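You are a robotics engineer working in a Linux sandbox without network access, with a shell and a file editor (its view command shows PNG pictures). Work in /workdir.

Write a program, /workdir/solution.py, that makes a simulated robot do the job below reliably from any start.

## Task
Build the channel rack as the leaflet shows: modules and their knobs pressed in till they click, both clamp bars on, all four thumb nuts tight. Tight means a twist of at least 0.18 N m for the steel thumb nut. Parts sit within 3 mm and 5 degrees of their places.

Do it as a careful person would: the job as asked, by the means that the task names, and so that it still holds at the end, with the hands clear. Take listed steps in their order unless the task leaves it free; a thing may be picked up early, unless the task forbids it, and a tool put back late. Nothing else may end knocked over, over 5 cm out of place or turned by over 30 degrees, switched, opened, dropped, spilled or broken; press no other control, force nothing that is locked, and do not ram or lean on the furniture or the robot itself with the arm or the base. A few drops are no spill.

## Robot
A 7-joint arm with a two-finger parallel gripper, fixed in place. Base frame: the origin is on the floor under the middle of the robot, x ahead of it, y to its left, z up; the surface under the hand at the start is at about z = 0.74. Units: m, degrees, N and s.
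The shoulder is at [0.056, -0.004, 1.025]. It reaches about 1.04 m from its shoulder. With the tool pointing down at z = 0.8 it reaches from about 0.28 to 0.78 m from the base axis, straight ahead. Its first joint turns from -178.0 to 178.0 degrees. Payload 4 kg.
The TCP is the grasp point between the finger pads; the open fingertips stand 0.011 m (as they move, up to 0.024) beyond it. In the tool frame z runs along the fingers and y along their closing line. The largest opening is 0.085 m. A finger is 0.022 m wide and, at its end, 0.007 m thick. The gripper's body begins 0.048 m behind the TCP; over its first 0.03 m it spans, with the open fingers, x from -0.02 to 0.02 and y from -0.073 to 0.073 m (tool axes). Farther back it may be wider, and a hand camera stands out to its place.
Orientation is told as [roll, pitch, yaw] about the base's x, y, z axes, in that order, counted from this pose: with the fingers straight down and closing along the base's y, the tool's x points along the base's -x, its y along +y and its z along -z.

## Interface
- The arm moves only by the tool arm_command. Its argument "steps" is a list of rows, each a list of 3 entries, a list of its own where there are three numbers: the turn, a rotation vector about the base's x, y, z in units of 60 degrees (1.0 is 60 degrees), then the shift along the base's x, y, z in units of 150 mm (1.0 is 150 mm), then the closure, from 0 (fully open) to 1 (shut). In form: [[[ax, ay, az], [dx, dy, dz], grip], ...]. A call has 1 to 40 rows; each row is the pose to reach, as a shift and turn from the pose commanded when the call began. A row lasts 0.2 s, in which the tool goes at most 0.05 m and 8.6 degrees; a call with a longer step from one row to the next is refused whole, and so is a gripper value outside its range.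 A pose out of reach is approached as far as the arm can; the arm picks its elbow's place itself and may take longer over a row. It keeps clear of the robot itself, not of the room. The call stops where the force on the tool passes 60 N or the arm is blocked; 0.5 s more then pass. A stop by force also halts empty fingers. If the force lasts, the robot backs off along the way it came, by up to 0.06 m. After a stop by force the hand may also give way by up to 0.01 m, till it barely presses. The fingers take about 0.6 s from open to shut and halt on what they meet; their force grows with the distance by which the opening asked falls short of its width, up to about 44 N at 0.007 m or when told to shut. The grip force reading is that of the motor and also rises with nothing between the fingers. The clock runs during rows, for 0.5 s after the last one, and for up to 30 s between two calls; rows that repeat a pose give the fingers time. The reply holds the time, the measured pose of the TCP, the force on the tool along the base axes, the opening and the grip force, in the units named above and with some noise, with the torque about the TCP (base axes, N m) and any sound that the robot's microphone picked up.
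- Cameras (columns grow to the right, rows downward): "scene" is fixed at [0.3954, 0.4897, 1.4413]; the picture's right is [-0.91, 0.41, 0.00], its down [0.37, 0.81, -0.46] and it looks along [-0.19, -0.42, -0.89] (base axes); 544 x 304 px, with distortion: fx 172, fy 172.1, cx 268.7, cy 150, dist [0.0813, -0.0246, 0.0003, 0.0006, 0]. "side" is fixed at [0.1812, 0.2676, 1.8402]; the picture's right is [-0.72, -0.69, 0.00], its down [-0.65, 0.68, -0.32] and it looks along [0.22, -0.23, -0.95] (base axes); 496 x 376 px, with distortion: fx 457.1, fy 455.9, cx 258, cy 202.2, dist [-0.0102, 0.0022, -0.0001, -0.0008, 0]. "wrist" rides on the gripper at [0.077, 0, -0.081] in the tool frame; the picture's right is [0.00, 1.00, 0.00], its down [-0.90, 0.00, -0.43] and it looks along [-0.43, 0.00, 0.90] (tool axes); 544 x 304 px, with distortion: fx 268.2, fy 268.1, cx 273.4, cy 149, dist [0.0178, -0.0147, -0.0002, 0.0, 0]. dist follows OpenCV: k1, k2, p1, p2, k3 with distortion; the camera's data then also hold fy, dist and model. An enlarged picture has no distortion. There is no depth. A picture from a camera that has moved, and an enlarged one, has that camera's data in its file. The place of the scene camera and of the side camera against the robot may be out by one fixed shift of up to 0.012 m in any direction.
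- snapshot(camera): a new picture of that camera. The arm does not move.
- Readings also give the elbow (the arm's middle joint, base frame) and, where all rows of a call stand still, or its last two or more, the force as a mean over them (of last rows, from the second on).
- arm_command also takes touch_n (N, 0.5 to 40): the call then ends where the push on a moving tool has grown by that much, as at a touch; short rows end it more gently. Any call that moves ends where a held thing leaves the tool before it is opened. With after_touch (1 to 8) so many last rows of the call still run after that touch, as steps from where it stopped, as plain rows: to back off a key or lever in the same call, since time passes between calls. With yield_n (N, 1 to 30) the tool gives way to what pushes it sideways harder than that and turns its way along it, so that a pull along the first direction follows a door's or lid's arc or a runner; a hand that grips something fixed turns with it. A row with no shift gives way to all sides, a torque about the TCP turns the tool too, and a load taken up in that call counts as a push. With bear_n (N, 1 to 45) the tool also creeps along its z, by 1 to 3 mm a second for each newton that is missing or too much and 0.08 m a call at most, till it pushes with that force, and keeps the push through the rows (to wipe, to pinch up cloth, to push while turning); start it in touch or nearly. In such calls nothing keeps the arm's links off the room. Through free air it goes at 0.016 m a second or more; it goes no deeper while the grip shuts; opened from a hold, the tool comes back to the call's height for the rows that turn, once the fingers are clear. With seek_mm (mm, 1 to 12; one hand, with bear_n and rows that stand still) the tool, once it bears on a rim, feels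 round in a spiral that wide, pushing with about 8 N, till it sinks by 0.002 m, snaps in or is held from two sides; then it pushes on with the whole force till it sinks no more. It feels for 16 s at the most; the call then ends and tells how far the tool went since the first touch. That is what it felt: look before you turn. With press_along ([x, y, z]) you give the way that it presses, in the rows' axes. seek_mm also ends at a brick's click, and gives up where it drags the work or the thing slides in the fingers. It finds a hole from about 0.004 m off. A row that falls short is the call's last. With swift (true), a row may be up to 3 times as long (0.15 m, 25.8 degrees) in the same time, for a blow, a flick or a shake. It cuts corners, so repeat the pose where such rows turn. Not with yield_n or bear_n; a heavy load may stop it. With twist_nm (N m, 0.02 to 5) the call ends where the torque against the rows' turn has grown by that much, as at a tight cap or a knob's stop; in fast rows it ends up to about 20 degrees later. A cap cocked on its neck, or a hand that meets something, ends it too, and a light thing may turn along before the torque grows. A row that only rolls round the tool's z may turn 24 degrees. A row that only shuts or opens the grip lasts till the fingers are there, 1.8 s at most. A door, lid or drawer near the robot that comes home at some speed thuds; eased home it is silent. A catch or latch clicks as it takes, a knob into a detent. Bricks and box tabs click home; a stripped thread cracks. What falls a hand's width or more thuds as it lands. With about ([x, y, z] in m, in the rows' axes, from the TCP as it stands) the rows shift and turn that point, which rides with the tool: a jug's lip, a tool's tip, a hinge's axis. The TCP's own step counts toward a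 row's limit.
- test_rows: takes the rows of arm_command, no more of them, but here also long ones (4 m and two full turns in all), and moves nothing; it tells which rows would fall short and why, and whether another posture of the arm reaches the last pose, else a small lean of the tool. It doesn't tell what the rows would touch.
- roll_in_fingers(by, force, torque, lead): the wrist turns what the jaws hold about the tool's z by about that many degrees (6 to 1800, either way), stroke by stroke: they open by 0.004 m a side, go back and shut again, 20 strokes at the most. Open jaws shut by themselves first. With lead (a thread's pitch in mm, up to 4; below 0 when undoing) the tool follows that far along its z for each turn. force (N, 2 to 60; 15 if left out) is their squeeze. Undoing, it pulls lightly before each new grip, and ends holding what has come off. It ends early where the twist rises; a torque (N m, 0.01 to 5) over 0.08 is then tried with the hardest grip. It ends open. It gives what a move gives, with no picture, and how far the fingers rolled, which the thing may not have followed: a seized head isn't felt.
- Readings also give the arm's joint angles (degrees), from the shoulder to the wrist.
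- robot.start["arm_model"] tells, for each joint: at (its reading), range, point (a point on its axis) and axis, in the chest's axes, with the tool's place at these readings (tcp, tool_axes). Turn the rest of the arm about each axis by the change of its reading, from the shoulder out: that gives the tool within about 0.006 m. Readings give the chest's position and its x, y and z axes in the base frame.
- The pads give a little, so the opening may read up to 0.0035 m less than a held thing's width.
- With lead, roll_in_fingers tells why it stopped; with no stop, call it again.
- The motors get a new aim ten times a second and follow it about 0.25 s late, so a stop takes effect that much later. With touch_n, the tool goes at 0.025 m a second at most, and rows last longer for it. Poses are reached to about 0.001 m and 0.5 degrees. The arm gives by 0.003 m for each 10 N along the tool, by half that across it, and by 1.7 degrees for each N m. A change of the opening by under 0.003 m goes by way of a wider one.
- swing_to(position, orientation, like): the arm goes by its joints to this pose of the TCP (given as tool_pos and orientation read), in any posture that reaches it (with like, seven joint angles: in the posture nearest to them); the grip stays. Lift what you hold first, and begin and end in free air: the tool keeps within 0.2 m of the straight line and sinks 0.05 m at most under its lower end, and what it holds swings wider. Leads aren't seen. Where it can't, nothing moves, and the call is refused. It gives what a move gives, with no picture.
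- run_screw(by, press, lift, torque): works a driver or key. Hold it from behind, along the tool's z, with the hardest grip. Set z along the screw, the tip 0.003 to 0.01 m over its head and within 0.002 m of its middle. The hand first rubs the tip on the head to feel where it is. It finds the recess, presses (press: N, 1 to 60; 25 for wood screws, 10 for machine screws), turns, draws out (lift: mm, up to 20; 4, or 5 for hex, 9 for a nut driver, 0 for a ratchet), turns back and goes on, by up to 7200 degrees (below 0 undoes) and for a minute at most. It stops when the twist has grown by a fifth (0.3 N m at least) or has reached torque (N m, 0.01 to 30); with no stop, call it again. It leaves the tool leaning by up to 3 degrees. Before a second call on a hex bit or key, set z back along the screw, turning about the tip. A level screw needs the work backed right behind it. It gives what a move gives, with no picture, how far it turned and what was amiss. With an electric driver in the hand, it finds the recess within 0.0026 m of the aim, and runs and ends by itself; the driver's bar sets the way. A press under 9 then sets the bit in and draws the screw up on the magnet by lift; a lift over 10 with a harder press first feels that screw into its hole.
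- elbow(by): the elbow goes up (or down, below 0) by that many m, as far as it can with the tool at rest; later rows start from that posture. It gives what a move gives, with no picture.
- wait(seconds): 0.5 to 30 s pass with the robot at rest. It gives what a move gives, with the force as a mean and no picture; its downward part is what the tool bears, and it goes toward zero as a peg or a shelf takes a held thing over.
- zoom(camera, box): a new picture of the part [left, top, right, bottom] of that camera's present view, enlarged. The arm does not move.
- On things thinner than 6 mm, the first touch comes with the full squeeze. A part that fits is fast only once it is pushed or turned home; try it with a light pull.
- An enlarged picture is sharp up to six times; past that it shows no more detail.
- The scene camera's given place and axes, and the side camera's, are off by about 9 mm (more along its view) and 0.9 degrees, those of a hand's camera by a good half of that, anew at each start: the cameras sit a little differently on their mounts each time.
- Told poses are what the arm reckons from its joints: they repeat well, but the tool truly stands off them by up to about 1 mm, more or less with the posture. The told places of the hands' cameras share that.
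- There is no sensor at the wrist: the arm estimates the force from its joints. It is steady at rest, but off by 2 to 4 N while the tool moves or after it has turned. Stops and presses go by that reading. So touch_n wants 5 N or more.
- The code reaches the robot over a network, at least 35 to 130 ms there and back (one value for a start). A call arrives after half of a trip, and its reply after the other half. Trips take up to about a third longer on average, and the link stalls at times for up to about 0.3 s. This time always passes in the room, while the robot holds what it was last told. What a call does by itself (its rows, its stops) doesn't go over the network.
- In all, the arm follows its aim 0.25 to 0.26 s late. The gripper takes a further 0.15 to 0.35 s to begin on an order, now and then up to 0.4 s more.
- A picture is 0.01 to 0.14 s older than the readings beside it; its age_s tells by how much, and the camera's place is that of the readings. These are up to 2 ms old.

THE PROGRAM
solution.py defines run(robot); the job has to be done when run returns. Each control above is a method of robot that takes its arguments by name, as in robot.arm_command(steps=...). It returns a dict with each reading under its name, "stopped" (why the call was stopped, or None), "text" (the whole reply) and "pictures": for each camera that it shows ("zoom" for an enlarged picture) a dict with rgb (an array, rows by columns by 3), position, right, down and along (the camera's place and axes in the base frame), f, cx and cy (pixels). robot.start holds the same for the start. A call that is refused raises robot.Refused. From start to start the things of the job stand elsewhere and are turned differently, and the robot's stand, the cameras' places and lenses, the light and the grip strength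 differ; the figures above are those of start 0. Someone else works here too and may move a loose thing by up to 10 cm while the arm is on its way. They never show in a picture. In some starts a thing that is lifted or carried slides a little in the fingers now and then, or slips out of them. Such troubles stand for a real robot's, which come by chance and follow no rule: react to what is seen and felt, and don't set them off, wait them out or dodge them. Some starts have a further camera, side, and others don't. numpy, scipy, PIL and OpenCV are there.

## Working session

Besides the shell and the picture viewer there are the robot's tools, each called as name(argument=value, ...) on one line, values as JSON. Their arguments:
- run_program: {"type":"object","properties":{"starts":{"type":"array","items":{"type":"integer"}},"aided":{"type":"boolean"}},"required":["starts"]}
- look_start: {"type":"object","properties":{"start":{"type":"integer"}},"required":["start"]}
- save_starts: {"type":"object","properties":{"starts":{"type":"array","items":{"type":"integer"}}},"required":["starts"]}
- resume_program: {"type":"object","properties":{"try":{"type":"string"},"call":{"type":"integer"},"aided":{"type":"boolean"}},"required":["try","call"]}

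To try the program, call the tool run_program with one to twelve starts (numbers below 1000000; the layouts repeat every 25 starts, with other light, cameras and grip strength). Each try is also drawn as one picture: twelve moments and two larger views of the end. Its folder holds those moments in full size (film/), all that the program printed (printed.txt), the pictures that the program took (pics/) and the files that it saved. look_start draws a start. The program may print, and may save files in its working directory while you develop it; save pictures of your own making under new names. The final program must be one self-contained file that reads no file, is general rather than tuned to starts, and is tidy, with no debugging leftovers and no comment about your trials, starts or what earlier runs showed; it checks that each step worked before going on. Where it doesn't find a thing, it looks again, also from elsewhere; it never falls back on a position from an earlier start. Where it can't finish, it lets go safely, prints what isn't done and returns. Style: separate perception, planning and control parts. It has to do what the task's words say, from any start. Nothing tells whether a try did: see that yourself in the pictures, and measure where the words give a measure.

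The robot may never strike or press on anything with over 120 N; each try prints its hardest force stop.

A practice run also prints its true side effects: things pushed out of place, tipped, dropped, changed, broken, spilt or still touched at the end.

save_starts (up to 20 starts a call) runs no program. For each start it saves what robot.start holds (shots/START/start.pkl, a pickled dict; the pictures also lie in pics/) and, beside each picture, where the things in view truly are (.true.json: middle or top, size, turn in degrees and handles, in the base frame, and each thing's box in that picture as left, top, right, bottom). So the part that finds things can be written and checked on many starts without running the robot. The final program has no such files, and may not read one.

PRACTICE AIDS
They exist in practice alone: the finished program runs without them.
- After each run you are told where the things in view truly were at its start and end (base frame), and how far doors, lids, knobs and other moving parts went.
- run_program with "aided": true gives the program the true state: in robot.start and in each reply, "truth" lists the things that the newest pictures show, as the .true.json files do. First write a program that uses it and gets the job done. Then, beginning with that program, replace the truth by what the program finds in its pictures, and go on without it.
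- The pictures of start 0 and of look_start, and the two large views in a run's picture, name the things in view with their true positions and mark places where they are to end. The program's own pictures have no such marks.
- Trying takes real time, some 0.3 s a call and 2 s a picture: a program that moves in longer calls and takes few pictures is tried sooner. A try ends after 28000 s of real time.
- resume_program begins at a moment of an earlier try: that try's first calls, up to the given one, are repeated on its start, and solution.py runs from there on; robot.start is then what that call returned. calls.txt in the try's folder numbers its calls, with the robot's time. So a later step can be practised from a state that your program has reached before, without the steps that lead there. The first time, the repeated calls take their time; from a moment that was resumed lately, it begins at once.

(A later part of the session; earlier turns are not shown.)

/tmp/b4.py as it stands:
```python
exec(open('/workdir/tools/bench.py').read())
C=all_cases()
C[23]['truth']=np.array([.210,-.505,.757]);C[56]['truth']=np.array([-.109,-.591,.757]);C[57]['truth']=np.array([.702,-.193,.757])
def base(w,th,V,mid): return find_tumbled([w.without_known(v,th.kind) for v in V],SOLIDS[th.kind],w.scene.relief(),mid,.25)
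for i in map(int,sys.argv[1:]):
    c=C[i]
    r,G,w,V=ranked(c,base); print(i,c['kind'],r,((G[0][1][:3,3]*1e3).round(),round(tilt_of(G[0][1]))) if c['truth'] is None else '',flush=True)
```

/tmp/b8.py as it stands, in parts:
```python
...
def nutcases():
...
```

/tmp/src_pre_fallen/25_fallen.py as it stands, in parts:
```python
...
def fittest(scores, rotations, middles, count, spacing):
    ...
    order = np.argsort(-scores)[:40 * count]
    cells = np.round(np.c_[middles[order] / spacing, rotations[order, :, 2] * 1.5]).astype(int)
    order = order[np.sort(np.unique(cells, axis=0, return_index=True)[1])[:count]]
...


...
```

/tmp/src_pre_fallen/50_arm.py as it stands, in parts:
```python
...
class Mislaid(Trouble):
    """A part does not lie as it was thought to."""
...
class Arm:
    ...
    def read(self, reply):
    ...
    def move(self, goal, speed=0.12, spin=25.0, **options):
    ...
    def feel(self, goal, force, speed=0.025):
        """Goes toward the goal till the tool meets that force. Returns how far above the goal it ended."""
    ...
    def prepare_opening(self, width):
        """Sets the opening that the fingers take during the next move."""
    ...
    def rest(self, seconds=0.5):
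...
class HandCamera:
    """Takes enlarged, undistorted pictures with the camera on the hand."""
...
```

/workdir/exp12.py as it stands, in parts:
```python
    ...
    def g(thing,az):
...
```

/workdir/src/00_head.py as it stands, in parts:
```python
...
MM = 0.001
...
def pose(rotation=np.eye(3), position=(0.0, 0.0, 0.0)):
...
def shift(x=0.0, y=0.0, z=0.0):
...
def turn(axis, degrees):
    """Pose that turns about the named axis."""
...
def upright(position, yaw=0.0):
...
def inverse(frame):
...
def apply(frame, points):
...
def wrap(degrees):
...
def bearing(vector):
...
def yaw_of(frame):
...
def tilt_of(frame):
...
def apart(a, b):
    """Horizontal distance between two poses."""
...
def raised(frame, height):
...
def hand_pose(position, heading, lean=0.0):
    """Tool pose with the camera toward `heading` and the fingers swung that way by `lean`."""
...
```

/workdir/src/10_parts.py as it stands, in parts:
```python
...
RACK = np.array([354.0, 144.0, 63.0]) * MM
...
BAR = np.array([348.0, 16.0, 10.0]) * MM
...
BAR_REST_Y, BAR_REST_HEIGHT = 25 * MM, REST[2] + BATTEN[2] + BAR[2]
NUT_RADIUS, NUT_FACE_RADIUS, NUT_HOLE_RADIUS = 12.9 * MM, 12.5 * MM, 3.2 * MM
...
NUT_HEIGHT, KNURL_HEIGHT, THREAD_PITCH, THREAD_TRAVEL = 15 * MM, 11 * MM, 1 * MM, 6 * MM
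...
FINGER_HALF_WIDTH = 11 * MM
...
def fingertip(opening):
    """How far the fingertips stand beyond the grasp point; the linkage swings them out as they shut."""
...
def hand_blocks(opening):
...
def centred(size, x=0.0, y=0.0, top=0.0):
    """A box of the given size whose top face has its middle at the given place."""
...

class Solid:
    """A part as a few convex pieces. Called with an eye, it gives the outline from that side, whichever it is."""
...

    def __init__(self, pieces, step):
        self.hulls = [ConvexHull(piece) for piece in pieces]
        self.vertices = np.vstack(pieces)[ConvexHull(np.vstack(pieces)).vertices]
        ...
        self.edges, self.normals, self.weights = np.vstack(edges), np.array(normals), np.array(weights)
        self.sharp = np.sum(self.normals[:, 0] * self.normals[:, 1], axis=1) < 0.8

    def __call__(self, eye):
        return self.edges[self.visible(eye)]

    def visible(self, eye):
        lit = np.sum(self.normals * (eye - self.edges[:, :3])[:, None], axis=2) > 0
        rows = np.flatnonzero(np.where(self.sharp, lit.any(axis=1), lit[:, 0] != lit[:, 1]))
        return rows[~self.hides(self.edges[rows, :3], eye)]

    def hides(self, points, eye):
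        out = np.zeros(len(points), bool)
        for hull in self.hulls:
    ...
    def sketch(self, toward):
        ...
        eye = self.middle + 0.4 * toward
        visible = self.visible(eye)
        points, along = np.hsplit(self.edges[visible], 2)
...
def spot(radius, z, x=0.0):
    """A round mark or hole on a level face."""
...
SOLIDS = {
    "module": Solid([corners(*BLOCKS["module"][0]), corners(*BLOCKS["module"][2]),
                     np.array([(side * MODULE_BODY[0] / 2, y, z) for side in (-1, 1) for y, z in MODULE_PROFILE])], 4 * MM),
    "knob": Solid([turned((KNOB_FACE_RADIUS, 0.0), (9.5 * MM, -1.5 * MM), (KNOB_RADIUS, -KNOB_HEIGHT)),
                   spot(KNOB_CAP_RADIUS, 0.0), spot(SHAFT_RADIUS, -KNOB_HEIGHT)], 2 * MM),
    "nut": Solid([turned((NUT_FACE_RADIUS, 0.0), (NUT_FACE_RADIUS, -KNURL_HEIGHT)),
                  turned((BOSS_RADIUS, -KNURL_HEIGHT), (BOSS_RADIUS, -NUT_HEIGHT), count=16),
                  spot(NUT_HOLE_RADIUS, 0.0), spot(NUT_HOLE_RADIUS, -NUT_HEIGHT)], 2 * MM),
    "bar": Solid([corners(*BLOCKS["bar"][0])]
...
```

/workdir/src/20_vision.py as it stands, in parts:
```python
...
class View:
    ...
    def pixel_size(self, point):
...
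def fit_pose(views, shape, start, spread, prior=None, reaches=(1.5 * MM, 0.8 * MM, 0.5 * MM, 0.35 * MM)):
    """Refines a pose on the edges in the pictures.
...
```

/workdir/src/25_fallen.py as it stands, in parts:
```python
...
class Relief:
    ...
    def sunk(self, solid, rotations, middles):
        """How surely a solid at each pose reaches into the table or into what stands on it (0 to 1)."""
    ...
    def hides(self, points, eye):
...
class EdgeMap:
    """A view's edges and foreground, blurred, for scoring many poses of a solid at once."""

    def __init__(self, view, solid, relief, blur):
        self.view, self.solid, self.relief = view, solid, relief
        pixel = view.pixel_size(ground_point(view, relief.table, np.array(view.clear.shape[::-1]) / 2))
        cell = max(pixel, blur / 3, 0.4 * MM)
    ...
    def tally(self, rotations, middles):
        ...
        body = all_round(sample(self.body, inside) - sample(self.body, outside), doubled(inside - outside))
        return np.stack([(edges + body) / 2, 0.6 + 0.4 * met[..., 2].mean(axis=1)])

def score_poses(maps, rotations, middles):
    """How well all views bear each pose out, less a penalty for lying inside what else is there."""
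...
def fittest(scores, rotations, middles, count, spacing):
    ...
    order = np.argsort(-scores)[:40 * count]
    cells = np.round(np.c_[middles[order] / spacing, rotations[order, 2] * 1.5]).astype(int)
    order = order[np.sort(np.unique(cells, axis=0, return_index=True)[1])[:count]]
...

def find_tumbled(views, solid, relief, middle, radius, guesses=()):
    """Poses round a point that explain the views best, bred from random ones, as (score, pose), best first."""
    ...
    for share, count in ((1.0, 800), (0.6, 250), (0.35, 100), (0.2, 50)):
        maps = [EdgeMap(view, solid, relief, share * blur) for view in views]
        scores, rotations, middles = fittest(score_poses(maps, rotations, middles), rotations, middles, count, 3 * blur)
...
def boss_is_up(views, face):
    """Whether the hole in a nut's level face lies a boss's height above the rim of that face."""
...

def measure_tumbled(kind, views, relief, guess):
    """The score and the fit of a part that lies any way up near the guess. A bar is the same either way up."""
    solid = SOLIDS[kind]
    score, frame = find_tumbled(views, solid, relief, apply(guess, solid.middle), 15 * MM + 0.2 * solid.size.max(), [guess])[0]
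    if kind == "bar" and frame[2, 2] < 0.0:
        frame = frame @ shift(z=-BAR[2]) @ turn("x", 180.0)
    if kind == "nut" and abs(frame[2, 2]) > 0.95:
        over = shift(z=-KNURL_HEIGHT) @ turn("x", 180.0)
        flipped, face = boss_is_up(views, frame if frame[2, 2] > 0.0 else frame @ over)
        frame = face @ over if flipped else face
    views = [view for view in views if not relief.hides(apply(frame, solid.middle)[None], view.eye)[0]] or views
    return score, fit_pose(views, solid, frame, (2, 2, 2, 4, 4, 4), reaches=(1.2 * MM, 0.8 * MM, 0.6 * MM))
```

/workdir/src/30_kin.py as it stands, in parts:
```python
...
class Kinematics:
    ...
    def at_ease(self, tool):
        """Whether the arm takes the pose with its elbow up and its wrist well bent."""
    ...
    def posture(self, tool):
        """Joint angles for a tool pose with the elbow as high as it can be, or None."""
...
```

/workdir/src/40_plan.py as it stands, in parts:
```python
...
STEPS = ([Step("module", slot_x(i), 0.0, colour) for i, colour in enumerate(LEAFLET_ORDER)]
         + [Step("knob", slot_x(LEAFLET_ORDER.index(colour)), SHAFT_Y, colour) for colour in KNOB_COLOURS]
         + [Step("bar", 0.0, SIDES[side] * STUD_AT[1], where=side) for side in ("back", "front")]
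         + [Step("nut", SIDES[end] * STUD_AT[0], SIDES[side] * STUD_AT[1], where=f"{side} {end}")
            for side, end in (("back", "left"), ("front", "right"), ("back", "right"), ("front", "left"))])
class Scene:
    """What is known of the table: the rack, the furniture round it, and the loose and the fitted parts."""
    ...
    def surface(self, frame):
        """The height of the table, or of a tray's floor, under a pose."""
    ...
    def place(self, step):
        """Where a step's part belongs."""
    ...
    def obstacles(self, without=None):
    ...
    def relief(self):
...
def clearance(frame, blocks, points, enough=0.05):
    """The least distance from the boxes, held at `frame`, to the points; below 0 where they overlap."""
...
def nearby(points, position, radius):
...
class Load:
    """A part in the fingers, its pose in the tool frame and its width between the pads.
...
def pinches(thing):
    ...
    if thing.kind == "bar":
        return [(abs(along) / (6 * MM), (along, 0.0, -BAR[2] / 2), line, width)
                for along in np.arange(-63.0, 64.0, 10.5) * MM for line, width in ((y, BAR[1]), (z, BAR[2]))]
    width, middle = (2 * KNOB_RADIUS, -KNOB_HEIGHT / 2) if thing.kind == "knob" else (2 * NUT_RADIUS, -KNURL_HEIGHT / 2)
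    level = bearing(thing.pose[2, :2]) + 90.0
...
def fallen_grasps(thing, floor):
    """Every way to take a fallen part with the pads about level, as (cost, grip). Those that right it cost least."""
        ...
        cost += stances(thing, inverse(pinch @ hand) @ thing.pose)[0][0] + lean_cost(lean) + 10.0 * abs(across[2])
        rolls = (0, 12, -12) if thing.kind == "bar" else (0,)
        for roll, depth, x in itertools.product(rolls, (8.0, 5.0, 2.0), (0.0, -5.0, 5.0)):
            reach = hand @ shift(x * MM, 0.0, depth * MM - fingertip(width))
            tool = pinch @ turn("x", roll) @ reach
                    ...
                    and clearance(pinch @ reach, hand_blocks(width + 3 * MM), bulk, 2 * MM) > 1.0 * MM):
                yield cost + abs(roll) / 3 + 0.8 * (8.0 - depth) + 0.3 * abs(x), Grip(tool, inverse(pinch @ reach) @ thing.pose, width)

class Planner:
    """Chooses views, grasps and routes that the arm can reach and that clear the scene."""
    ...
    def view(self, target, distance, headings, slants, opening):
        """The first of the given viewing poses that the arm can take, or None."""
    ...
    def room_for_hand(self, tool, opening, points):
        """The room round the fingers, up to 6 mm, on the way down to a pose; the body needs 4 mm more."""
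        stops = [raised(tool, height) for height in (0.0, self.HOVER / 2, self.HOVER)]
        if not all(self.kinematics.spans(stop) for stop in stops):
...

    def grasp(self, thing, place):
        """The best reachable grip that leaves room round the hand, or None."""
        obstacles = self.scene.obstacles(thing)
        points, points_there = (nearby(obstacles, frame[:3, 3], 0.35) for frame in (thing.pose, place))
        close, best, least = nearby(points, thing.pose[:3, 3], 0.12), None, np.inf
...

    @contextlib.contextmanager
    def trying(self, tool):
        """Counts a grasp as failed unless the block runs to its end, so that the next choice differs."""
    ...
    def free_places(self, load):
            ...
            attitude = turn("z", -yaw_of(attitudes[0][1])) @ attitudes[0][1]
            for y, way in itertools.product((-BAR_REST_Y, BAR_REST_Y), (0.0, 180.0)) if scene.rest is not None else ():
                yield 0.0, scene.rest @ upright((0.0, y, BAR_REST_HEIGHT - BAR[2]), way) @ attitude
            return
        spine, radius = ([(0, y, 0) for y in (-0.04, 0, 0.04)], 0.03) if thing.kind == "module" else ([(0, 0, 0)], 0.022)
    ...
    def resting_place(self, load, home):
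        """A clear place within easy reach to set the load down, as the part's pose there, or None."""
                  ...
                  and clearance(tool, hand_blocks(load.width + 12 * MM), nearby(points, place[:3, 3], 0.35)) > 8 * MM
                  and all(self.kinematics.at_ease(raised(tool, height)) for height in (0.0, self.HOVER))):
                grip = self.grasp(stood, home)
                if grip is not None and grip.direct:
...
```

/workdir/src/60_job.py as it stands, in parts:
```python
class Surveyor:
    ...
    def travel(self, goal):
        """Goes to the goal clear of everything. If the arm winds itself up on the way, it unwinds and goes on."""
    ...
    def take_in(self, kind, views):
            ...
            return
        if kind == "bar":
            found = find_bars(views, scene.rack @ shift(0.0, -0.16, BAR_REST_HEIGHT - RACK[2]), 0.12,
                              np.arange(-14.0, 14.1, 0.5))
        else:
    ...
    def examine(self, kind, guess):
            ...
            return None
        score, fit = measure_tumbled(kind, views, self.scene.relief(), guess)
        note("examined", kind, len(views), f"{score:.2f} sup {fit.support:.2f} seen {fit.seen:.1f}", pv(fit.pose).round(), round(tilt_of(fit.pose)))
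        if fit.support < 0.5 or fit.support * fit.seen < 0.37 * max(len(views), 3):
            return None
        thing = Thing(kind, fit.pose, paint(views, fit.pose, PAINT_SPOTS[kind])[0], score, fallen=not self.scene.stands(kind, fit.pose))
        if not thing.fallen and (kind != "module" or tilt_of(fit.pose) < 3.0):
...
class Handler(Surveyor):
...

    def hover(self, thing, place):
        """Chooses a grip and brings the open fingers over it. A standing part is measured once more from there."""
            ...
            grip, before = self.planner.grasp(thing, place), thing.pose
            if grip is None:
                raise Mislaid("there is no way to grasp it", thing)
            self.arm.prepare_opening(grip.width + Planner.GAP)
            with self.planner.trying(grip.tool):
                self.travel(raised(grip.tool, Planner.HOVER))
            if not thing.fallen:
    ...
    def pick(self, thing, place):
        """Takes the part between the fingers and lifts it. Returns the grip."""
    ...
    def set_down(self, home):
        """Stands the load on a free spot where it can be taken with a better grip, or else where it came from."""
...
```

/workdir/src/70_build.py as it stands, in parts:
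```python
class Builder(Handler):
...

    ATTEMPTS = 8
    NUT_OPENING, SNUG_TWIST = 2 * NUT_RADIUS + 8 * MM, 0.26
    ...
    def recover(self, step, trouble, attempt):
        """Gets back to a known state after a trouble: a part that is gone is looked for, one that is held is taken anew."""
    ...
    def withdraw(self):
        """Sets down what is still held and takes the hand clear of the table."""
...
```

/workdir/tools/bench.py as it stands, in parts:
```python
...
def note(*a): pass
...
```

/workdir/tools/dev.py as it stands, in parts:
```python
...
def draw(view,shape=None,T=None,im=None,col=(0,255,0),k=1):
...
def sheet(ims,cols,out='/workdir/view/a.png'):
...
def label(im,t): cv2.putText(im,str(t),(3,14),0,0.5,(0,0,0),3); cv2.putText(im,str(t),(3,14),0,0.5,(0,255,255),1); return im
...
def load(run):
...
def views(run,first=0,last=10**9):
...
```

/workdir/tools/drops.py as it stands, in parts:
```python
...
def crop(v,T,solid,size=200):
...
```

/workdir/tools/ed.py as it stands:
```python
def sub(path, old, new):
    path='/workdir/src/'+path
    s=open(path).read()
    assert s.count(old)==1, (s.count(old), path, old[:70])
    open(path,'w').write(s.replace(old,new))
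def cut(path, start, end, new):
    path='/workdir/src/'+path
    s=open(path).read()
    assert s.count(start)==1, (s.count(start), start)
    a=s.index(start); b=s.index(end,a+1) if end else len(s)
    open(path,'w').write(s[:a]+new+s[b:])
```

```bash
cd /workdir && python3 - <<'E'
exec(open('/workdir/tools/ed.py').read())
sub('10_parts.py','''    def __init__(self, pieces, step):
''','''    def __init__(self, pieces, step, knurled=False):
''')
sub('10_parts.py','''        self.sharp = np.sum(self.normals[:, 0] * self.normals[:, 1], axis=1) < 0.8

    def __call__(self, eye):
        return self.edges[self.visible(eye)]

    def visible(self, eye):
        lit = np.sum(self.normals * (eye - self.edges[:, :3])[:, None], axis=2) > 0
        rows = np.flatnonzero(np.where(self.sharp, lit.any(axis=1), lit[:, 0] != lit[:, 1]))
''','''        self.sharp = np.sum(self.normals[:, 0] * self.normals[:, 1], axis=1) < 0.8
        self.ribs = knurled & ~self.sharp & (np.linalg.norm(self.edges[:, :2], axis=1) > 0.45 * self.size[0])
        self.weights[self.ribs] *= RIBW

    def __call__(self, eye):
        return self.edges[self.visible(eye, self.sharp)]

    def visible(self, eye, creases):
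        """The rows of the silhouette, and those of the given creases that are turned to the eye."""
        lit = np.sum(self.normals * (eye - self.edges[:, :3])[:, None], axis=2) > 0
        rows = np.flatnonzero(np.where(creases, lit.any(axis=1), lit[:, 0] != lit[:, 1]))
''')
sub('10_parts.py','visible = self.visible(eye)','visible = self.visible(eye, self.sharp | self.ribs)')
sub('10_parts.py','spot(NUT_HOLE_RADIUS, -NUT_HEIGHT)], 2 * MM),','spot(NUT_HOLE_RADIUS, -NUT_HEIGHT)], 2 * MM, knurled=True),')
sub('10_parts.py','class Solid:','import os; RIBW=float(os.environ.get("RIBW",1))\nclass Solid:')
E
cat > /tmp/b9.py <<'E'
__name__='x'; exec(open('/tmp/b8.py').read())
S=SOLIDS['nut']; ims=[]
for run,w,W,p in nutcases():
    F=find_tumbled(W,S,w.scene.relief(),p,.02); print([(round(s,2),round(tilt_of(T))) for s,T in F[:8]])
    s,f=measure_tumbled('nut',W,w.scene.relief(),shift(*p)@shift(*-S.middle)); print(round(f.support,2),pv(f.pose).round(),round(tilt_of(f.pose)))
    if not ims: ims+=[crop(v,f.pose,S,240) for v in W]
sheet(ims,4)
E
export OMP_NUM_THREADS=1; (RIBW=2 python3 /tmp/b9.py; RIBW=2 python3 /tmp/b4.py 11 15 23 24 56 57) > /tmp/o1 & (RIBW=1 python3 /tmp/b9.py; RIBW=1 python3 /tmp/b4.py 11 15 23 24 56 57) > /tmp/o2; wait; cat /tmp/o2 /tmp/o1
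```

```text
[(0.25, 96), (0.24, 98), (0.24, 98), (0.24, 89), (0.23, 97), (0.23, 98), (0.23, 96), (0.22, 76)]
0.51 [ 356. -404.  754.   98.  -27.  124.] 97
[(0.35, 96), (0.34, 88), (0.33, 95), (0.33, 99), (0.32, 99), (0.31, 96), (0.3, 86), (0.29, 101)]
0.86 [ 122. -520.  757.   91.   72.  -81.] 90
[(0.38, 89), (0.36, 95), (0.36, 87), (0.36, 92), (0.35, 87), (0.34, 87), (0.34, 93), (0.34, 87)]
0.82 [ 230. -542.  757.  -90.   31.  109.] 90
11 nut *0.37 (13s) 
15 nut *0.42 0.24 0.23 (11s) 
23 nut *0.30 0.27 0.21 0.21 (11s) 
24 nut *0.50 0.37 (11s) 
56 nut *0.42 (11s) 
57 nut *0.33 (11s) 
[(0.29, 96), (0.28, 96), (0.26, 91), (0.26, 96), (0.26, 98), (0.25, 95), (0.25, 75), (0.25, 95)]
0.48 [ 357. -403.  755.   96.   12.  125.] 96
[(0.34, 95), (0.34, 91), (0.34, 93), (0.33, 90), (0.33, 97), (0.33, 91), (0.32, 87), (0.31, 95)]
0.86 [ 122. -520.  757.   90.  -16.  -82.] 90
[(0.37, 87), (0.37, 95), (0.36, 88), (0.36, 90), (0.36, 86), (0.35, 79), (0.35, 79), (0.34, 94)]
0.79 [ 230. -542.  757.   90.   34.  -71.] 90
11 nut *0.35 0.28 (13s) 
15 nut *0.39 0.29 0.26 0.23 (11s) 
23 nut *0.30 0.26 0.25 (11s) 
24 nut *0.50 0.38 (11s) 
56 nut *0.40 (11s) 
57 nut *0.41 0.23 (12s) 
```

View /workdir/view/a.png

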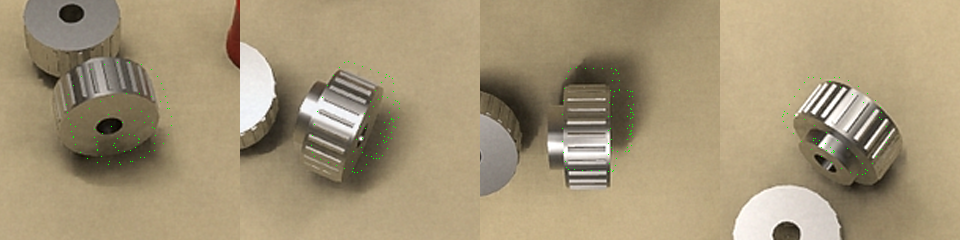

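```bash
cd /workdir && cat > /tmp/b10.py <<'E'
__name__='x'; exec(open('/tmp/b8.py').read())
S=SOLIDS['nut']; ims=[]
run,w,W,p=next(nutcases()); R=w.scene.relief()
print([(t.kind,(t.pose[:3,3]*1e3).round()) for t in w.scene.loose if np.linalg.norm(t.pose[:2,3]-p[:2])<.07], W[0].rgb.shape, [round(v.pixel_size(p)*1e3,2) for v in W])
P=np.array([shift(*(p+[x*MM,y*MM,0]))@turn('z',a)@turn('x',90) for x in range(-12,13,2) for y in range(-12,13,2) for a in range(0,360,10)])
maps=[EdgeMap(v,S,R,.7*MM) for v in W]; s=score_poses(maps,P[:,:3,:3],P[:,:3,3]); sunk=R.sunk(S,P[:,:3,:3],P[:,:3,3])
F=[(fit_pose(W,S,P[i]@shift(*-S.middle),(2,2,2,4,4,4),reaches=(1.2*MM,.8*MM,.6*MM)),i) for i in np.argsort(-(s+.3*sunk))[:40]]
f,i=max(F,key=lambda x:x[0].support); print(f.support,pv(f.pose).round(),s[i],sunk[i],[j for _,j in F].index(i))
ims=[cv2.resize(draw(v,S,f.pose),(330,185),interpolation=cv2.INTER_AREA) for v in W]+[cv2.resize(cv2.cvtColor((m.body*255).astype(np.uint8),cv2.COLOR_GRAY2BGR),(330,185)) for m in maps]
sheet(ims,4)
E
python3 /tmp/b10.py
```

```text
[('nut', array([ 374., -383.,  759.])), ('knob', array([ 397., -429.,  762.]))] (307, 544, 3) [0.39, 0.38, 0.36, 0.39]
0.8273381294964028 [ 346. -406.  757.   90.    0.  -53.] 0.127142450289229 0.0 11
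```

View /workdir/view/a.png

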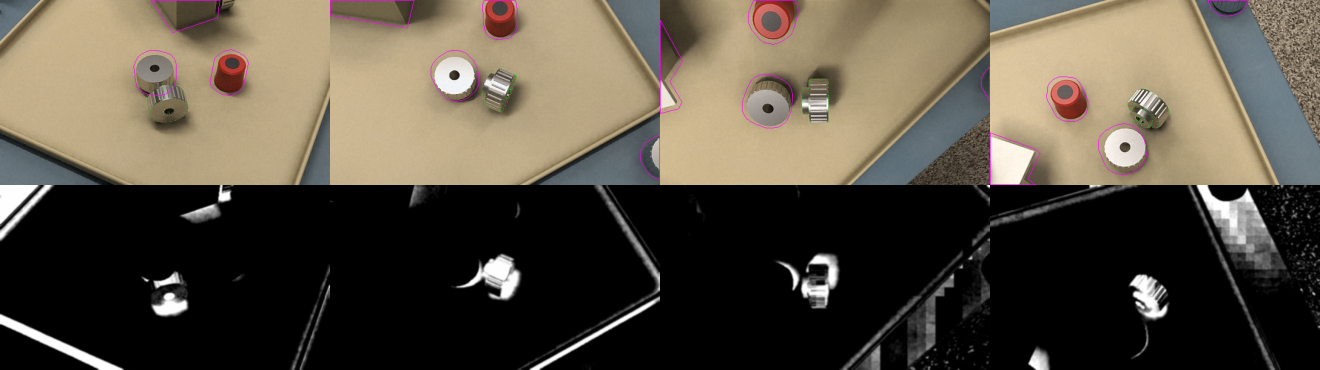

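```bash
cd /workdir && python3 - <<'E'
exec(open('/workdir/tools/ed.py').read())
sub('10_parts.py','import os; RIBW=float(os.environ.get("RIBW",1))\n','')
sub('10_parts.py','        self.weights[self.ribs] *= RIBW\n','')
sub('25_fallen.py','''    def __init__(self, view, solid, relief, blur):
        self.view, self.solid, self.relief = view, solid, relief
''','''    def __init__(self, view, solid, relief, blur, body_share):
        self.view, self.solid, self.relief, self.body_share = view, solid, relief, body_share
''')
sub('25_fallen.py','np.stack([(edges + body) / 2, ','np.stack([edges + self.body_share * (body - edges), ')
sub('25_fallen.py','rotations[order, 2] * 1.5','rotations[order, :, 2] * 1.5')
sub('25_fallen.py','def find_tumbled(views, solid, relief, middle, radius, guesses=()):','def find_tumbled(views, solid, relief, middle, radius, guesses=(), body_share=0.5):')
sub('25_fallen.py','EdgeMap(view, solid, relief, share * blur)','EdgeMap(view, solid, relief, share * blur, body_share)')
cut('25_fallen.py','def measure_tumbled',None,'''def measure_tumbled(kind, views, relief, guess):
    """The fit of a part that lies any way up near the guess. Since shadows can pass for a body, edges alone are tried too."""
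    def refined(frame):
        clear = [view for view in views if not relief.hides(apply(frame, solid.middle)[None], view.eye)[0]]
        return fit_pose(clear or views, solid, frame, (2, 2, 2, 4, 4, 4), reaches=(1.2 * MM, 0.8 * MM, 0.6 * MM))

    solid = SOLIDS[kind]
    middle, radius = apply(guess, solid.middle), 15 * MM + 0.2 * solid.size.max()
    fits = [refined(frame) for share in (0.5, 0.0)
            for _, frame in find_tumbled(views, solid, relief, middle, radius, [guess], share)[:8]]
    fit = max(fits, key=lambda fit: fit.support * fit.seen / (fit.seen + 1.0))
    if kind == "bar" and fit.pose[2, 2] < 0.0:
        return replace(fit, pose=fit.pose @ shift(z=-BAR[2]) @ turn("x", 180.0))
    if kind == "nut" and abs(fit.pose[2, 2]) > 0.95:
        over = shift(z=-KNURL_HEIGHT) @ turn("x", 180.0)
        flipped, face = boss_is_up(views, fit.pose if fit.pose[2, 2] > 0.0 else fit.pose @ over)
        return refined(face @ over if flipped else face)
    return fit
''')
sub('60_job.py','score, fit = measure_tumbled','fit = measure_tumbled')
sub('60_job.py','f"{score:.2f} sup','f"- sup')
sub('60_job.py','PAINT_SPOTS[kind])[0], score, fallen','PAINT_SPOTS[kind])[0], fit.support, fallen')
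E
sed -i -e 's/s,f=measure_tumbled/f=measure_tumbled/' -e 's/ {s:.2f} / /' /tmp/b6.py
export OMP_NUM_THREADS=1; (python3 /tmp/b6.py 034_start100 > /tmp/o1 2>&1) & (python3 /tmp/b6.py 034_start101 034_start103 034_start104 > /tmp/o2 2>&1); wait; cat /tmp/o1 /tmp/o2
```

```text
034_start100 105 knob T 0.71 3.6 t179>179; 141 knob T 0.94 3.6 t89>90; 183 knob T 0.72 3.5 t179>179; 217 knob T 0.90 3.7 t90>90; 254 knob T 0.91 3.9 t1>1; 290 module T 0.67 3.6 t86>86; 324 module T 0.70 3.8 t1>1; 359 nut f 0.40 2.3 t114>69; 368 nut f 0.50 1.0 t67>54; 393 nut f 0.34 3.8 t68>68; 404 nut f 0.25 3.6 t94>87; 415 nut f 0.36 3.4 t102>77; 425 nut f 0.61 0.9 t108>122; 434 nut f 0.43 1.1 t110>125; 466 module f 0.39 2.8 t176>29; 476 module f 0.43 1.9 t172>42; 488 module T 0.65 3.5 t74>74; 521 module T 0.76 3.2 t1>1; 554 knob f 0.52 1.1 t68>123; 564 knob f 0.54 2.0 t95>106; 574 knob f 0.58 2.0 t95>65; 583 knob f 0.73 1.4 t68>113; 593 knob f 0.68 0.9 t58>55; 627 nut f 0.37 2.3 t112>64; 636 nut f 0.39 1.9 t82>39; 647 nut T 0.81 3.3 t170>90; 658 nut f 0.39 3.6 t81>58; 669 nut f 0.22 3.6 t73>79; 700 bar T 0.87 2.9 t2>0
034_start101 86 nut T 0.83 3.3 t90>91; 122 nut T 0.86 3.6 t1>2; 157 module f 0.34 2.4 t175>97; 166 module f 0.45 2.0 t167>62; 177 module T 0.68 3.6 t85>85; 213 module T 0.72 3.6 t1>1; 272 bar T 0.90 1.9 t9>11
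034_start103 92 knob T 0.81 3.9 t89>85; 127 knob T 0.69 3.5 t180>180; 162 knob T 0.80 3.9 t89>92; 197 knob T 0.87 3.9 t2>2; 233 module T 0.60 3.6 t87>87; 268 module T 0.65 3.8 t0>1; 304 module f 0.43 2.4 t176>17; 315 module T 0.60 2.8 t74>74; 353 module T 0.65 3.6 t0>0; 389 knob T 0.80 4.0 t1>1; 427 bar T 0.87 2.8 t2>2; 452 bar T 0.91 2.9 t1>1
034_start104 91 nut f 0.39 3.1 t108>62; 116 nut f 0.31 3.7 t83>51; 127 nut f 0.30 3.8 t88>67; 136 nut f 0.37 1.5 t79>60; 147 nut f 0.29 1.8 t88>24; 158 nut f 0.31 1.5 t107>52; 201 nut T 0.86 3.4 t90>90; 214 nut f 0.26 2.1 t74>61; 225 nut f 0.83 3.6 t91>90; 236 nut f 0.31 1.6 t71>42; 248 nut f 0.44 2.0 t109>98; 286 nut T 0.76 3.9 t179>178
```

```bash
cd /workdir && python3 - <<'E'
exec(open('/workdir/tools/ed.py').read())
sub('25_fallen.py','''    if kind == "bar" and fit.pose[2, 2] < 0.0:
        return replace(fit, pose=fit.pose @ shift(z=-BAR[2]) @ turn("x", 180.0))
''','''    if kind == "bar":
        return replace(fit, pose=squared_up(fit.pose))
''')
sub('25_fallen.py','''def measure_tumbled''','''def squared_up(bar):
    """The pose of a bar with the upper face for its top. Its roll hardly shows, so a slight one is dropped."""
    roll, middle = bearing((bar[2, 2], bar[2, 1])), shift(*SOLIDS["bar"].middle)
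    slight = wrap(4 * roll) / 4
    return bar @ middle @ turn("x", 180.0 * (abs(roll) > 90.0) - (slight if abs(slight) < 20.0 else 0.0)) @ inverse(middle)


def measure_tumbled''')
sub('40_plan.py','for height in (0.0, self.HOVER / 2, self.HOVER)]','for height in np.linspace(0.0, self.HOVER, 5)]')
sub('40_plan.py','''                  and all(self.kinematics.at_ease(raised''','''                  and self.room_for_hand(tool, load.width + 12 * MM, nearby(points, place[:3, 3], 0.35)) > 5 * MM
                  and all(self.kinematics.at_ease(raised''')
E
grep -E "close look|TROUBLE|gripped|arm_command|set down" runs/034_start101/log.txt | sed -e 's/  */ /g' | cut -c1-125 | tail -17; sed -n '216,221p' runs/034_start101/calls.txt
```

```text
[122 282s] TROUBLE red knob there is no way to grasp it
[126 294s] close look white module d [ 0.62 0.64 -0.41 -0.29 0.15 -0.38] sup 0.81 seen 1.00
[129 299s] gripped white module [ 8.45 34. 28.93 180. -25. 180. ] 24.1 25.000000000000004
[181 464s] gripped white module [ -13.06 -34. 23.08 -180. -85.07 -0. ] 24.1 29.7
[190 487s] set down white module [ 277.97 -612.9 799.32 0.22 25.17 -115.36]
[216 551s] close look nut d [ 0.24 -0.73 -0.05 0. -0. -0. ] sup 0.96 seen 1.00
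[218 554s] TROUBLE front right nut the fingers met something
[222 566s] close look red module d [ 0.31 -0.2 -0.16 0.05 0.66 -0.14] sup 0.90 seen 1.00
[225 571s] gripped red module [-22.64 -0. 43.57 155. 0. -90. ] 12.0 25.000000000000004
[227 574s] arm_command 29 {} pos [ 546.7 -125.9 851.7] F [2.4, 0.2, -2.7] M [0.03, 0.42, -0.03] w 0.0 | stopped in row 1: the
[227 574s] TROUBLE red module the arm stopped on its way
[229 578s] TROUBLE yellow knob there is no way to grasp it
[232 591s] close look nut d [ -7.64 -11.64 -0.02 0. -0. 0. ] sup 0.96 seen 1.00
[234 594s] close look nut d [ 0.23 0.18 -0.03 0. -0. 0. ] sup 0.96 seen 1.00
[237 600s] TROUBLE back right nut the fingers missed it
[243 618s] close look bar d [-0. -0.33 0.06 -0. 0. -0.15] sup 0.92 seen 0.62
[246 622s] gripped bar [ 0.13 0. 16. -180. 0. 0. ] 16.0 0.0
216 550.8 s zoom
217 552.2 s arm_command
218 553.7 s arm_command
219 555.0 s arm_command
220 557.8 s arm_command
221 565.9 s arm_command
```

```bash
cd /workdir && sed -n '214,220p' runs/034_start101/calls.txt | head -1; python3 - <<'E'
exec(open('/workdir/tools/bench.py').read())
V=views('034_start101',205,236); print([v.call for v in V])
w=state('034_start101','fallen2_0'); sc=w.scene
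T=pose(Rotation.from_euler('xyz',[0,-1,-116],degrees=True).as_matrix(),(.287,-.592,.796))
v=[v for v in V if v.call==216][0]; print(pv(v.tool))
tool=raised(v.tool,-.08)
print('clear tops',[round(clearance(raised(tool,h),hand_blocks(.04),apply(T,Scene.SHAPES['module']))*1e3) for h in (0,.02,.04,.06,.08)],'bulk',[round(clearance(raised(tool,h),hand_blocks(.04),apply(T,Scene.BULKS['module']))*1e3) for h in (0,.02,.04,.06,.08)])
print([(t.kind,t.colour,(t.pose[:3,3]*1e3).round()) for t in sc.loose if apart(t.pose,tool)<.12])
ims=[label(cv2.resize(draw(v,SOLIDS['module'],T),(440,248)),v.call) for v in V if v.call in (213,216,232)]
sheet(ims,3)
E
```

```text
214 549.6 s arm_command
[205, 207, 210, 213, 216, 222, 232, 234]
[ 224.53 -534.62  859.88 -179.98   29.95  157.99]
clear tops [10, 1, 6, 15, 30] bulk [9, -1, 6, 15, 30]
[('knob', 'blue', array([ 163., -587.,  762.])), ('knob', 'green', array([ 178., -443.,  762.])), ('nut', '', array([ 235., -539.,  759.])), ('module', 'white', array([ 167., -500.,  767.]))]
```

View /workdir/runs/034_start101/film.png

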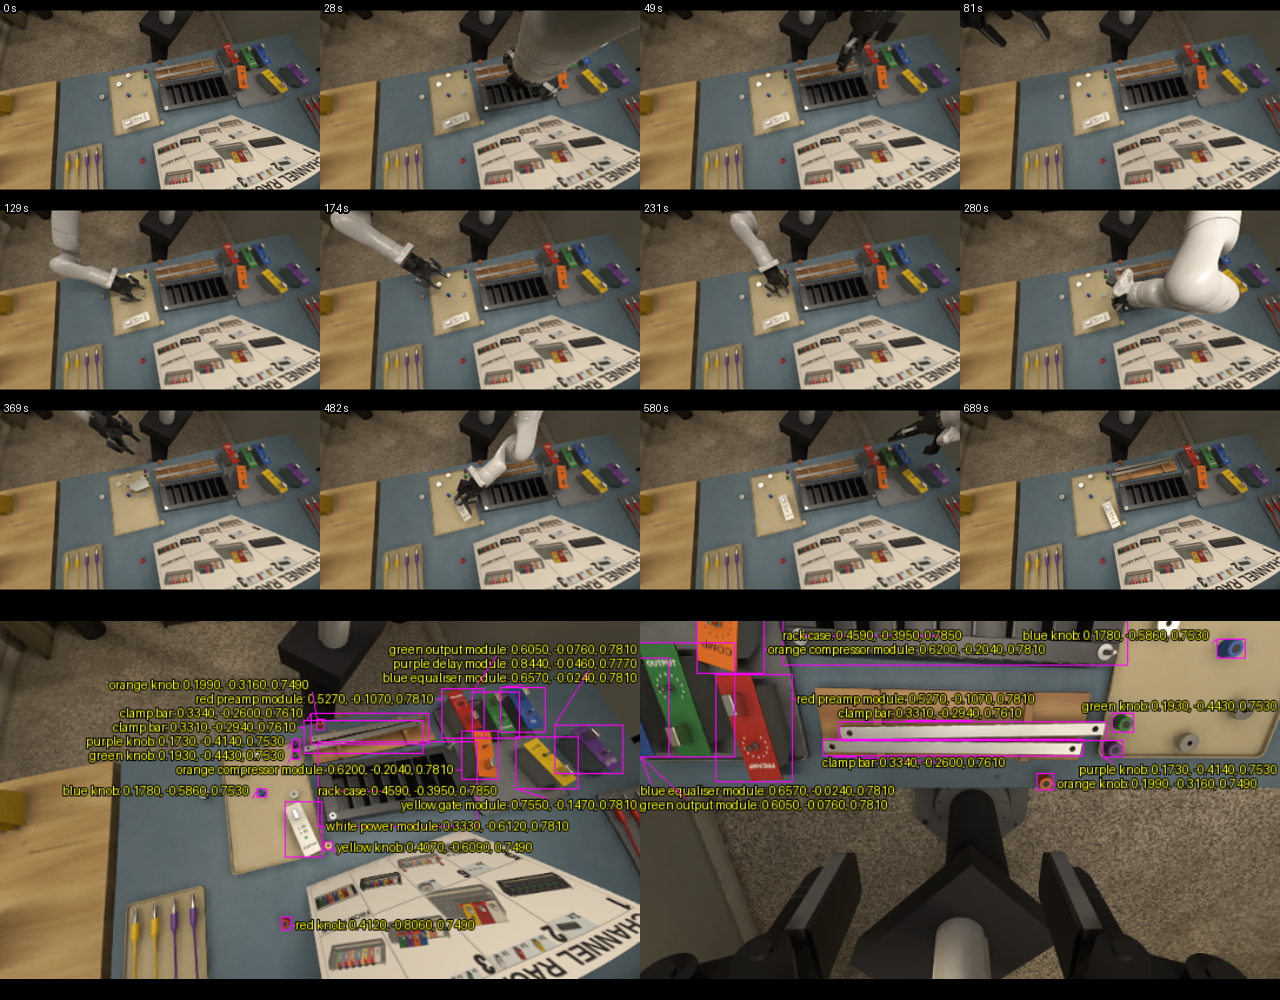

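```bash
cd /workdir && python3 - <<'E'
exec(open('/workdir/tools/ed.py').read())
sub('40_plan.py','''        return [(abs(along) / (6 * MM), (along, 0.0, -BAR[2] / 2), line, width)
                for along in np.arange(-63.0, 64.0, 10.5) * MM for line, width in ((y, BAR[1]), (z, BAR[2]))]
''','''        return [(abs(along) / 6, (along * MM, 0.0, -BAR[2] / 2), line, width) for line, width in ((y, BAR[1]), (z, BAR[2]))
                for along in np.r_[np.arange(-63.0, 64.0, 10.5), -164.0, -154.0, 154.0, 164.0]]
''')
sub('40_plan.py','''    @contextlib.contextmanager
''','''    def pull(self, thing):
        """Tool poses between which a corner of the shut fingers, pressing on a bar, draws it out lengthwise; or None."""
        points, best = self.scene.obstacles(thing), (1.0 * MM, None)
        middle = apply(thing.pose, SOLIDS["bar"].middle)
        top = upright((*middle[:2], apply(thing.pose, SOLIDS["bar"].vertices)[:, 2].max()), yaw_of(thing.pose))
        for end, way in itertools.product((top, top @ turn("z", 180.0)), (20 * MM, 28 * MM, 36 * MM)):
            slide = shift(*way * end[:3, 0])
            ahead = clearance(slide @ end, [centred((20 * MM, 14 * MM, 6 * MM), BAR[0] / 2 - 10 * MM, top=4 * MM)], points, 3 * MM)
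            beyond = abs(apply(inverse(self.scene.rack) @ slide @ end, (BAR[0] / 2, 0.0, 0.0))[0]) - RACK[0] / 2
            for along, aside, heading, lean in itertools.product((168.0, 84.0, 0.0), (0.0, -4.0, 4.0), (90, 180, 270), (20, 35, 50)):
                tool = end @ hand_pose((along * MM, aside * MM, 0.0), heading, lean) @ shift(FINGER_HALF_WIDTH, 0.0, -fingertip(0.0))
                merit = min(beyond, 35 * MM) / 5 + ahead - abs(aside) * MM / 5 - 9 * MM
                if merit + 6 * MM > best[0] - 9 * MM:
                    room = min(self.room_for_hand(stop, 0.0, points) for stop in (tool, slide @ tool))
                    if room > 1.0 * MM and (best[1] is None or merit + room > best[0]) and self.kinematics.posture(tool) is not None:
                        best = (merit + room, (tool, slide @ tool))
        return best[1]

    @contextlib.contextmanager
''')
E
python3 - <<'E'
exec(open('/workdir/tools/bench.py').read())
w=state('034_start103','fallen7_0'); sc=w.scene; th=[t for t in sc.loose if t.fallen][0]; th.pose=squared_up(th.pose); R=inverse(sc.rack)
print(pv(R@th.pose),[pv(R@t).round() for t in sc.trays],pv(R@sc.rest).round())
t0=time.time(); print(w.planner.grasp(th,sc.rack),time.time()-t0); t0=time.time(); p=w.planner.pull(th); print(p and [pv(R@x).round() for x in p],time.time()-t0)
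for s in (-1,1):
  for d in (10,15,20,30):
    t=replace(th,pose=sc.rack@shift(s*d*MM)@R@th.pose); sc.loose.remove(th); t0=time.time(); g=w.planner.grasp(t,sc.rack); print(s*d,g and (pv(R@g.tool).round(),pv(inverse(g.seat)).round()),round(time.time()-t0)); sc.loose.append(th)
E
```

```text
[ -1.83 -84.89 -54.6    0.     0.    -0.4 ] [array([-324.,  -20.,  -52.,    0.,   -0.,   -1.]), array([334., -33., -52.,  -0.,   0., -13.])] [   3. -142.  -63.    0.    0.   -1.]
None 0.9876141548156738
[array([ 166., -102.,  -30.,  180.,  -50.,   90.]), array([ 186., -102.,  -30.,  180.,  -50.,   90.])] 31.683450937271118
-10 None 1
-15 None 1
-20 None 1
-30 None 1
10 None 1
15 None 1
20 None 1
30 None 1
```

```bash
cd /workdir && python3 - <<'E'
exec(open('/workdir/tools/bench.py').read())
w=state('034_start103','fallen7_0'); sc=w.scene; th=[t for t in sc.loose if t.fallen][0]; th.pose=squared_up(th.pose); R=inverse(sc.rack); P=w.planner
sc.loose.remove(th); pts=sc.obstacles()
for d in (-20,-28,20):
    t=replace(th,pose=sc.rack@shift(d*MM)@R@th.pose)
    O=[(c,g) for c,g in fallen_grasps(t,sc.surface(t.pose)) if np.sign(d)*(R@g.tool)[0,3]>.14]; near=nearby(pts,apply(t.pose,(np.sign(d)*.17,0,0)),.3)
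    res=sorted([(P.room_for_hand(g.tool,g.width+P.GAP,near),c,g) for c,g in O],key=lambda x:-x[0])
    print(d,len(O),[(round(r*1e3,1),round(c),pv(R@g.tool).round().tolist(),w.kinematics.posture(g.tool) is not None) for r,c,g in res[:3]])
E
```

```text
-20 12 [(-6.4, 34, [-191.0, -84.0, -37.0, 180.0, 0.0, -0.0], True), (-6.4, 34, [-191.0, -84.0, -37.0, 180.0, 0.0, 180.0], True), (-11.4, 32, [-186.0, -84.0, -37.0, 180.0, 0.0, -0.0], True)]
-28 12 [(-2.2, 34, [-199.0, -84.0, -37.0, 180.0, 0.0, 180.0], True), (-3.4, 32, [-194.0, -84.0, -37.0, 180.0, 0.0, 180.0], True), (-3.7, 32, [-194.0, -84.0, -37.0, 180.0, 0.0, -0.0], True)]
20 12 [(-9.6, 34, [187.0, -86.0, -37.0, 180.0, 0.0, -0.0], True), (-9.6, 34, [187.0, -86.0, -37.0, 180.0, 0.0, 180.0], True), (-14.2, 32, [182.0, -86.0, -37.0, 180.0, 0.0, -0.0], True)]
```

```bash
cd /workdir && python3 - <<'E'
exec(open('/workdir/tools/ed.py').read())
sub('40_plan.py','''        rolls = (0, 12, -12) if thing.kind == "bar" else (0,)
        for roll, depth, x in itertools.product(rolls, (8.0, 5.0, 2.0), (0.0, -5.0, 5.0)):
''','''        rolls, depths = ((0, 12, -12), (4.0, 1.0, -2.0)) if thing.kind == "bar" else ((0,), (8.0, 5.0, 2.0))
        for roll, depth, x in itertools.product(rolls, depths, (0.0, -5.0, 5.0)):
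''')
sub('40_plan.py','0.8 * (8.0 - depth)','0.8 * (depths[0] - depth)')
cut('40_plan.py','    def pull(self','    @contextlib','''    def pull(self, thing):
        """Two tool poses between which the shut fingers, pressing on a bar, draw its end out past the rack; or None."""
        points, options = nearby(self.scene.obstacles(thing), thing.pose[:3, 3], 0.45), []
        middle = apply(thing.pose, SOLIDS["bar"].middle)
        top = upright((*middle[:2], apply(thing.pose, SOLIDS["bar"].vertices)[:, 2].max()), yaw_of(thing.pose))
        for frame, way in itertools.product((top, top @ turn("z", 180.0)), np.arange(12.0, 60.0, 4.0) * MM):
            end = frame @ shift(BAR[0] / 2 + way)
            if clearance(end, [centred((way, 10 * MM, 8 * MM), -way / 2, top=6 * MM)], points) > 4 * MM:
                jut = abs(apply(inverse(self.scene.rack), end[:3, 3])[0]) - RACK[0] / 2
                options.append((abs(jut - 32 * MM), frame, shift(*way * frame[:3, 0])))
        for _, frame, slide in sorted(options, key=lambda option: option[0])[:4]:
            for aside, along, lean, heading in itertools.product((0, -4, 4), (150, 75, 0), (35, 50), (90, 270)):
                tool = (frame @ hand_pose((along * MM, aside * MM, 0.0), heading, lean)
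                        @ shift(FINGER_HALF_WIDTH, 0.0, -fingertip(0.0)))
                if all(self.room_for_hand(stop, 0.0, points) > 1.0 * MM and self.kinematics.posture(stop) is not None
                       for stop in (tool, slide @ tool)):
                    return tool, slide @ tool
        return None

''')
E
python3 - <<'E'
exec(open('/workdir/tools/bench.py').read())
w=state('034_start103','fallen7_0'); sc=w.scene; th=[t for t in sc.loose if t.fallen][0]; th.pose=squared_up(th.pose); R=inverse(sc.rack); P=w.planner
t0=time.time(); p=w.planner.pull(th); print(p and [pv(R@x).round() for x in p],time.time()-t0)
sc.loose.remove(th)
for d in (-10,-16,-20,-28,16,20):
    t=replace(th,pose=sc.rack@shift(d*MM)@R@th.pose); t0=time.time(); g=P.grasp(t,sc.rack); print(d,g and (pv(R@g.tool).round(),pv(inverse(g.seat)).round()),round(time.time()-t0))
    if g: r=P.resting_place(Load(t,g.seat,g.width),sc.rack); print(r is not None and pv(R@r).round())
E
```

```text
[array([148., -97., -30., 180., -50.,  90.]), array([168., -98., -30., 180., -50.,  90.])] 2.8120901584625244
-10 None 9
-16 None 8
-20 (array([-195.,  -84.,  -35.,  180.,  -20.,   -0.]), array([-173.,    0.,   20.,  180.,  -20.,    0.])) 7
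[   4. -117.  -37.    0.    0.  179.]
-28 (array([-193.,  -84.,  -35.,  180.,  -20.,   -0.]), array([-163.,    0.,   20.,  180.,  -20.,    0.])) 8
False
16 None 8
20 None 7
```

```bash
cd /workdir && python3 - <<'E'
exec(open('/workdir/tools/ed.py').read())
cut('40_plan.py','    def pull(self','    @contextlib','''    def pull(self, thing, place):
        """Two tool poses between which the shut fingers, pressing on a bar, draw it to where it can be grasped; or None."""
        points, slides = nearby(self.scene.obstacles(thing), thing.pose[:3, 3], 0.45), []
        middle = apply(thing.pose, SOLIDS["bar"].middle)
        top = upright((*middle[:2], apply(thing.pose, SOLIDS["bar"].vertices)[:, 2].max()), yaw_of(thing.pose))
        for frame, way in itertools.product((top, top @ turn("z", 180.0)), np.arange(8.0, 70.0, 5.0) * MM):
            end = frame @ shift(BAR[0] / 2 + way)
            jut = abs(apply(inverse(self.scene.rack), end[:3, 3])[0]) - RACK[0] / 2
            if jut > 10 * MM and clearance(end, [centred((way, 10 * MM, 8 * MM), -way / 2, top=6 * MM)], points) > 2 * MM:
                slides.append((abs(jut - 30 * MM), shift(*way * frame[:3, 0])))
        slides = [slide for _, slide in sorted(slides, key=lambda option: option[0])[:6]]
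        slide = next((slide for slide in slides if self.grasp(thing, place, slide)), None)
        ways = itertools.product((0, -4, 4), (0, 75, -75, 150, -150), (35, 50), (90, 270)) if slide is not None else ()
        for aside, along, lean, heading in ways:
            tool = top @ hand_pose((along * MM, aside * MM, 0.0), heading, lean) @ shift(FINGER_HALF_WIDTH, 0.0, -fingertip(0.0))
            if all(self.room_for_hand(stop, 0.0, points) > 1.0 * MM and self.kinematics.posture(stop) is not None
                   for stop in (tool, slide @ tool)):
                return tool, slide @ tool
        return None

''')
sub('40_plan.py','''    def grasp(self, thing, place):
        """The best reachable grip that leaves room round the hand, or None."""
        obstacles = self.scene.obstacles(thing)
''','''    def grasp(self, thing, place, moved=None):
        """The best reachable grip that leaves room round the hand, or None. `moved` stands in for the part as it lies now."""
        obstacles, thing = self.scene.obstacles(thing), moved or thing
''')
sub('40_plan.py','self.grasp(thing, place, slide)), None)','self.grasp(thing, place, replace(thing, pose=slide @ thing.pose))), None)')
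sub('40_plan.py','grip = self.grasp(stood, home)','grip = self.grasp(thing, home, stood)')
sub('40_plan.py','''            for y, way in itertools.product((-BAR_REST_Y, BAR_REST_Y), (0.0, 180.0)) if scene.rest is not None else ():
                yield 0.0, scene.rest @ upright((0.0, y, BAR_REST_HEIGHT - BAR[2]), way) @ attitude
''','''            spots = itertools.product(np.arange(-30.0, 31.0, 10.0) * MM, (-BAR_REST_Y, BAR_REST_Y), (0.0, 180.0))
            for x, y, way in spots if scene.rest is not None else ():
                place = scene.rest @ upright((x, y, BAR_REST_HEIGHT - BAR[2]), way) @ attitude
                yield abs(x) + abs(wrap(yaw_of(place) - yaw_of(thing.pose))) / 1000, place
''')
sub('60_job.py','''            if grip is None:
                raise Mislaid("there is no way to grasp it", thing)
''','''            if grip is None:
                if thing.kind == "bar" and thing.fallen:
                    self.pull_out(thing, place)
                raise Mislaid("there was no way to grasp it as it lay", thing)
''')
sub('60_job.py','''    def hover(self''','''    def pull_out(self, thing, place):
        """Draws a bar that lies in a gap out by its length, so that its end can be grasped."""
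        arm, stops = self.arm, self.planner.pull(thing, place)
        note("pull", stops and [pv(inverse(self.scene.rack) @ stop).round() for stop in stops])
        if stops is not None:
            arm.prepare_opening(0.0)
            self.travel(raised(stops[0], Planner.HOVER))
            arm.move(raised(stops[0], 14 * MM), speed=0.06)
            if arm.feel(raised(stops[0], -8 * MM), 8.0, speed=0.012) < 12 * MM:
                note("pressing", arm.force, pv(inverse(stops[0]) @ arm.pose))
                arm.move(stops[1] @ inverse(stops[0]) @ arm.aim, speed=0.015)
                note("pulled", arm.force)
            arm.move(raised(arm.aim, Planner.HOVER), speed=0.06)

    def hover(self''')
sub('70_build.py','ATTEMPTS = 8','ATTEMPTS = 10')
E
grep -n "grasp(stood" src/40_plan.py; cat exp8.py; cat > exp13.py <<'E'


def run(robot):
  try:
    w=restore(Builder,Tap(robot),STATE); sc=w.scene; arm=w.arm; step=STEPS[13]
    def truth(): return [(np.round(np.array(t['centre'])*1e3).tolist(),t.get('yaw'),t.get('tilt')) for t in DEV.reply.get('truth',[]) if 'bar' in t['name']]
    for k in range(5):
        c=[t for t in sc.loose if t.fallen]
        if not c: break
        if k==0: c[0].pose=squared_up(c[0].pose)
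        save(w,f'bar{k}')
        try:
            w.pick(c[0],sc.place(step)); arm.rest(1.0); log('M',DEV.reply['moment'],arm.force); w.camera.take(HandCamera.WHOLE); log('TRUTH',truth())
            w.set_down(sc.place(step))
        except Trouble as e:
            log('TROUBLE',step,e); w.recover(step,e,1)
        log('TRUTH',truth())
    w.withdraw()
  except Exception as e:
    log(traceback.format_exc()); print(repr(e))
E
./mk.sh exp13.py runs/034_start103/state_fallen7_0.pkl
```

```text
def run(robot):
  try:
    w=restore(Builder,Tap(robot),STATE); sc=w.scene; arm=w.arm
    for t in sc.loose: t.pose=sc.standing(t.kind,t.pose) if t.kind!='bar' else t.pose
    for step in STEPS:
        if step not in sc.fitted: w.carry_out(step); save(w,str(step).replace(' ',''))
    w.withdraw()
  except Exception as e:
    log(traceback.format_exc()); print(repr(e))resume at call 427
```

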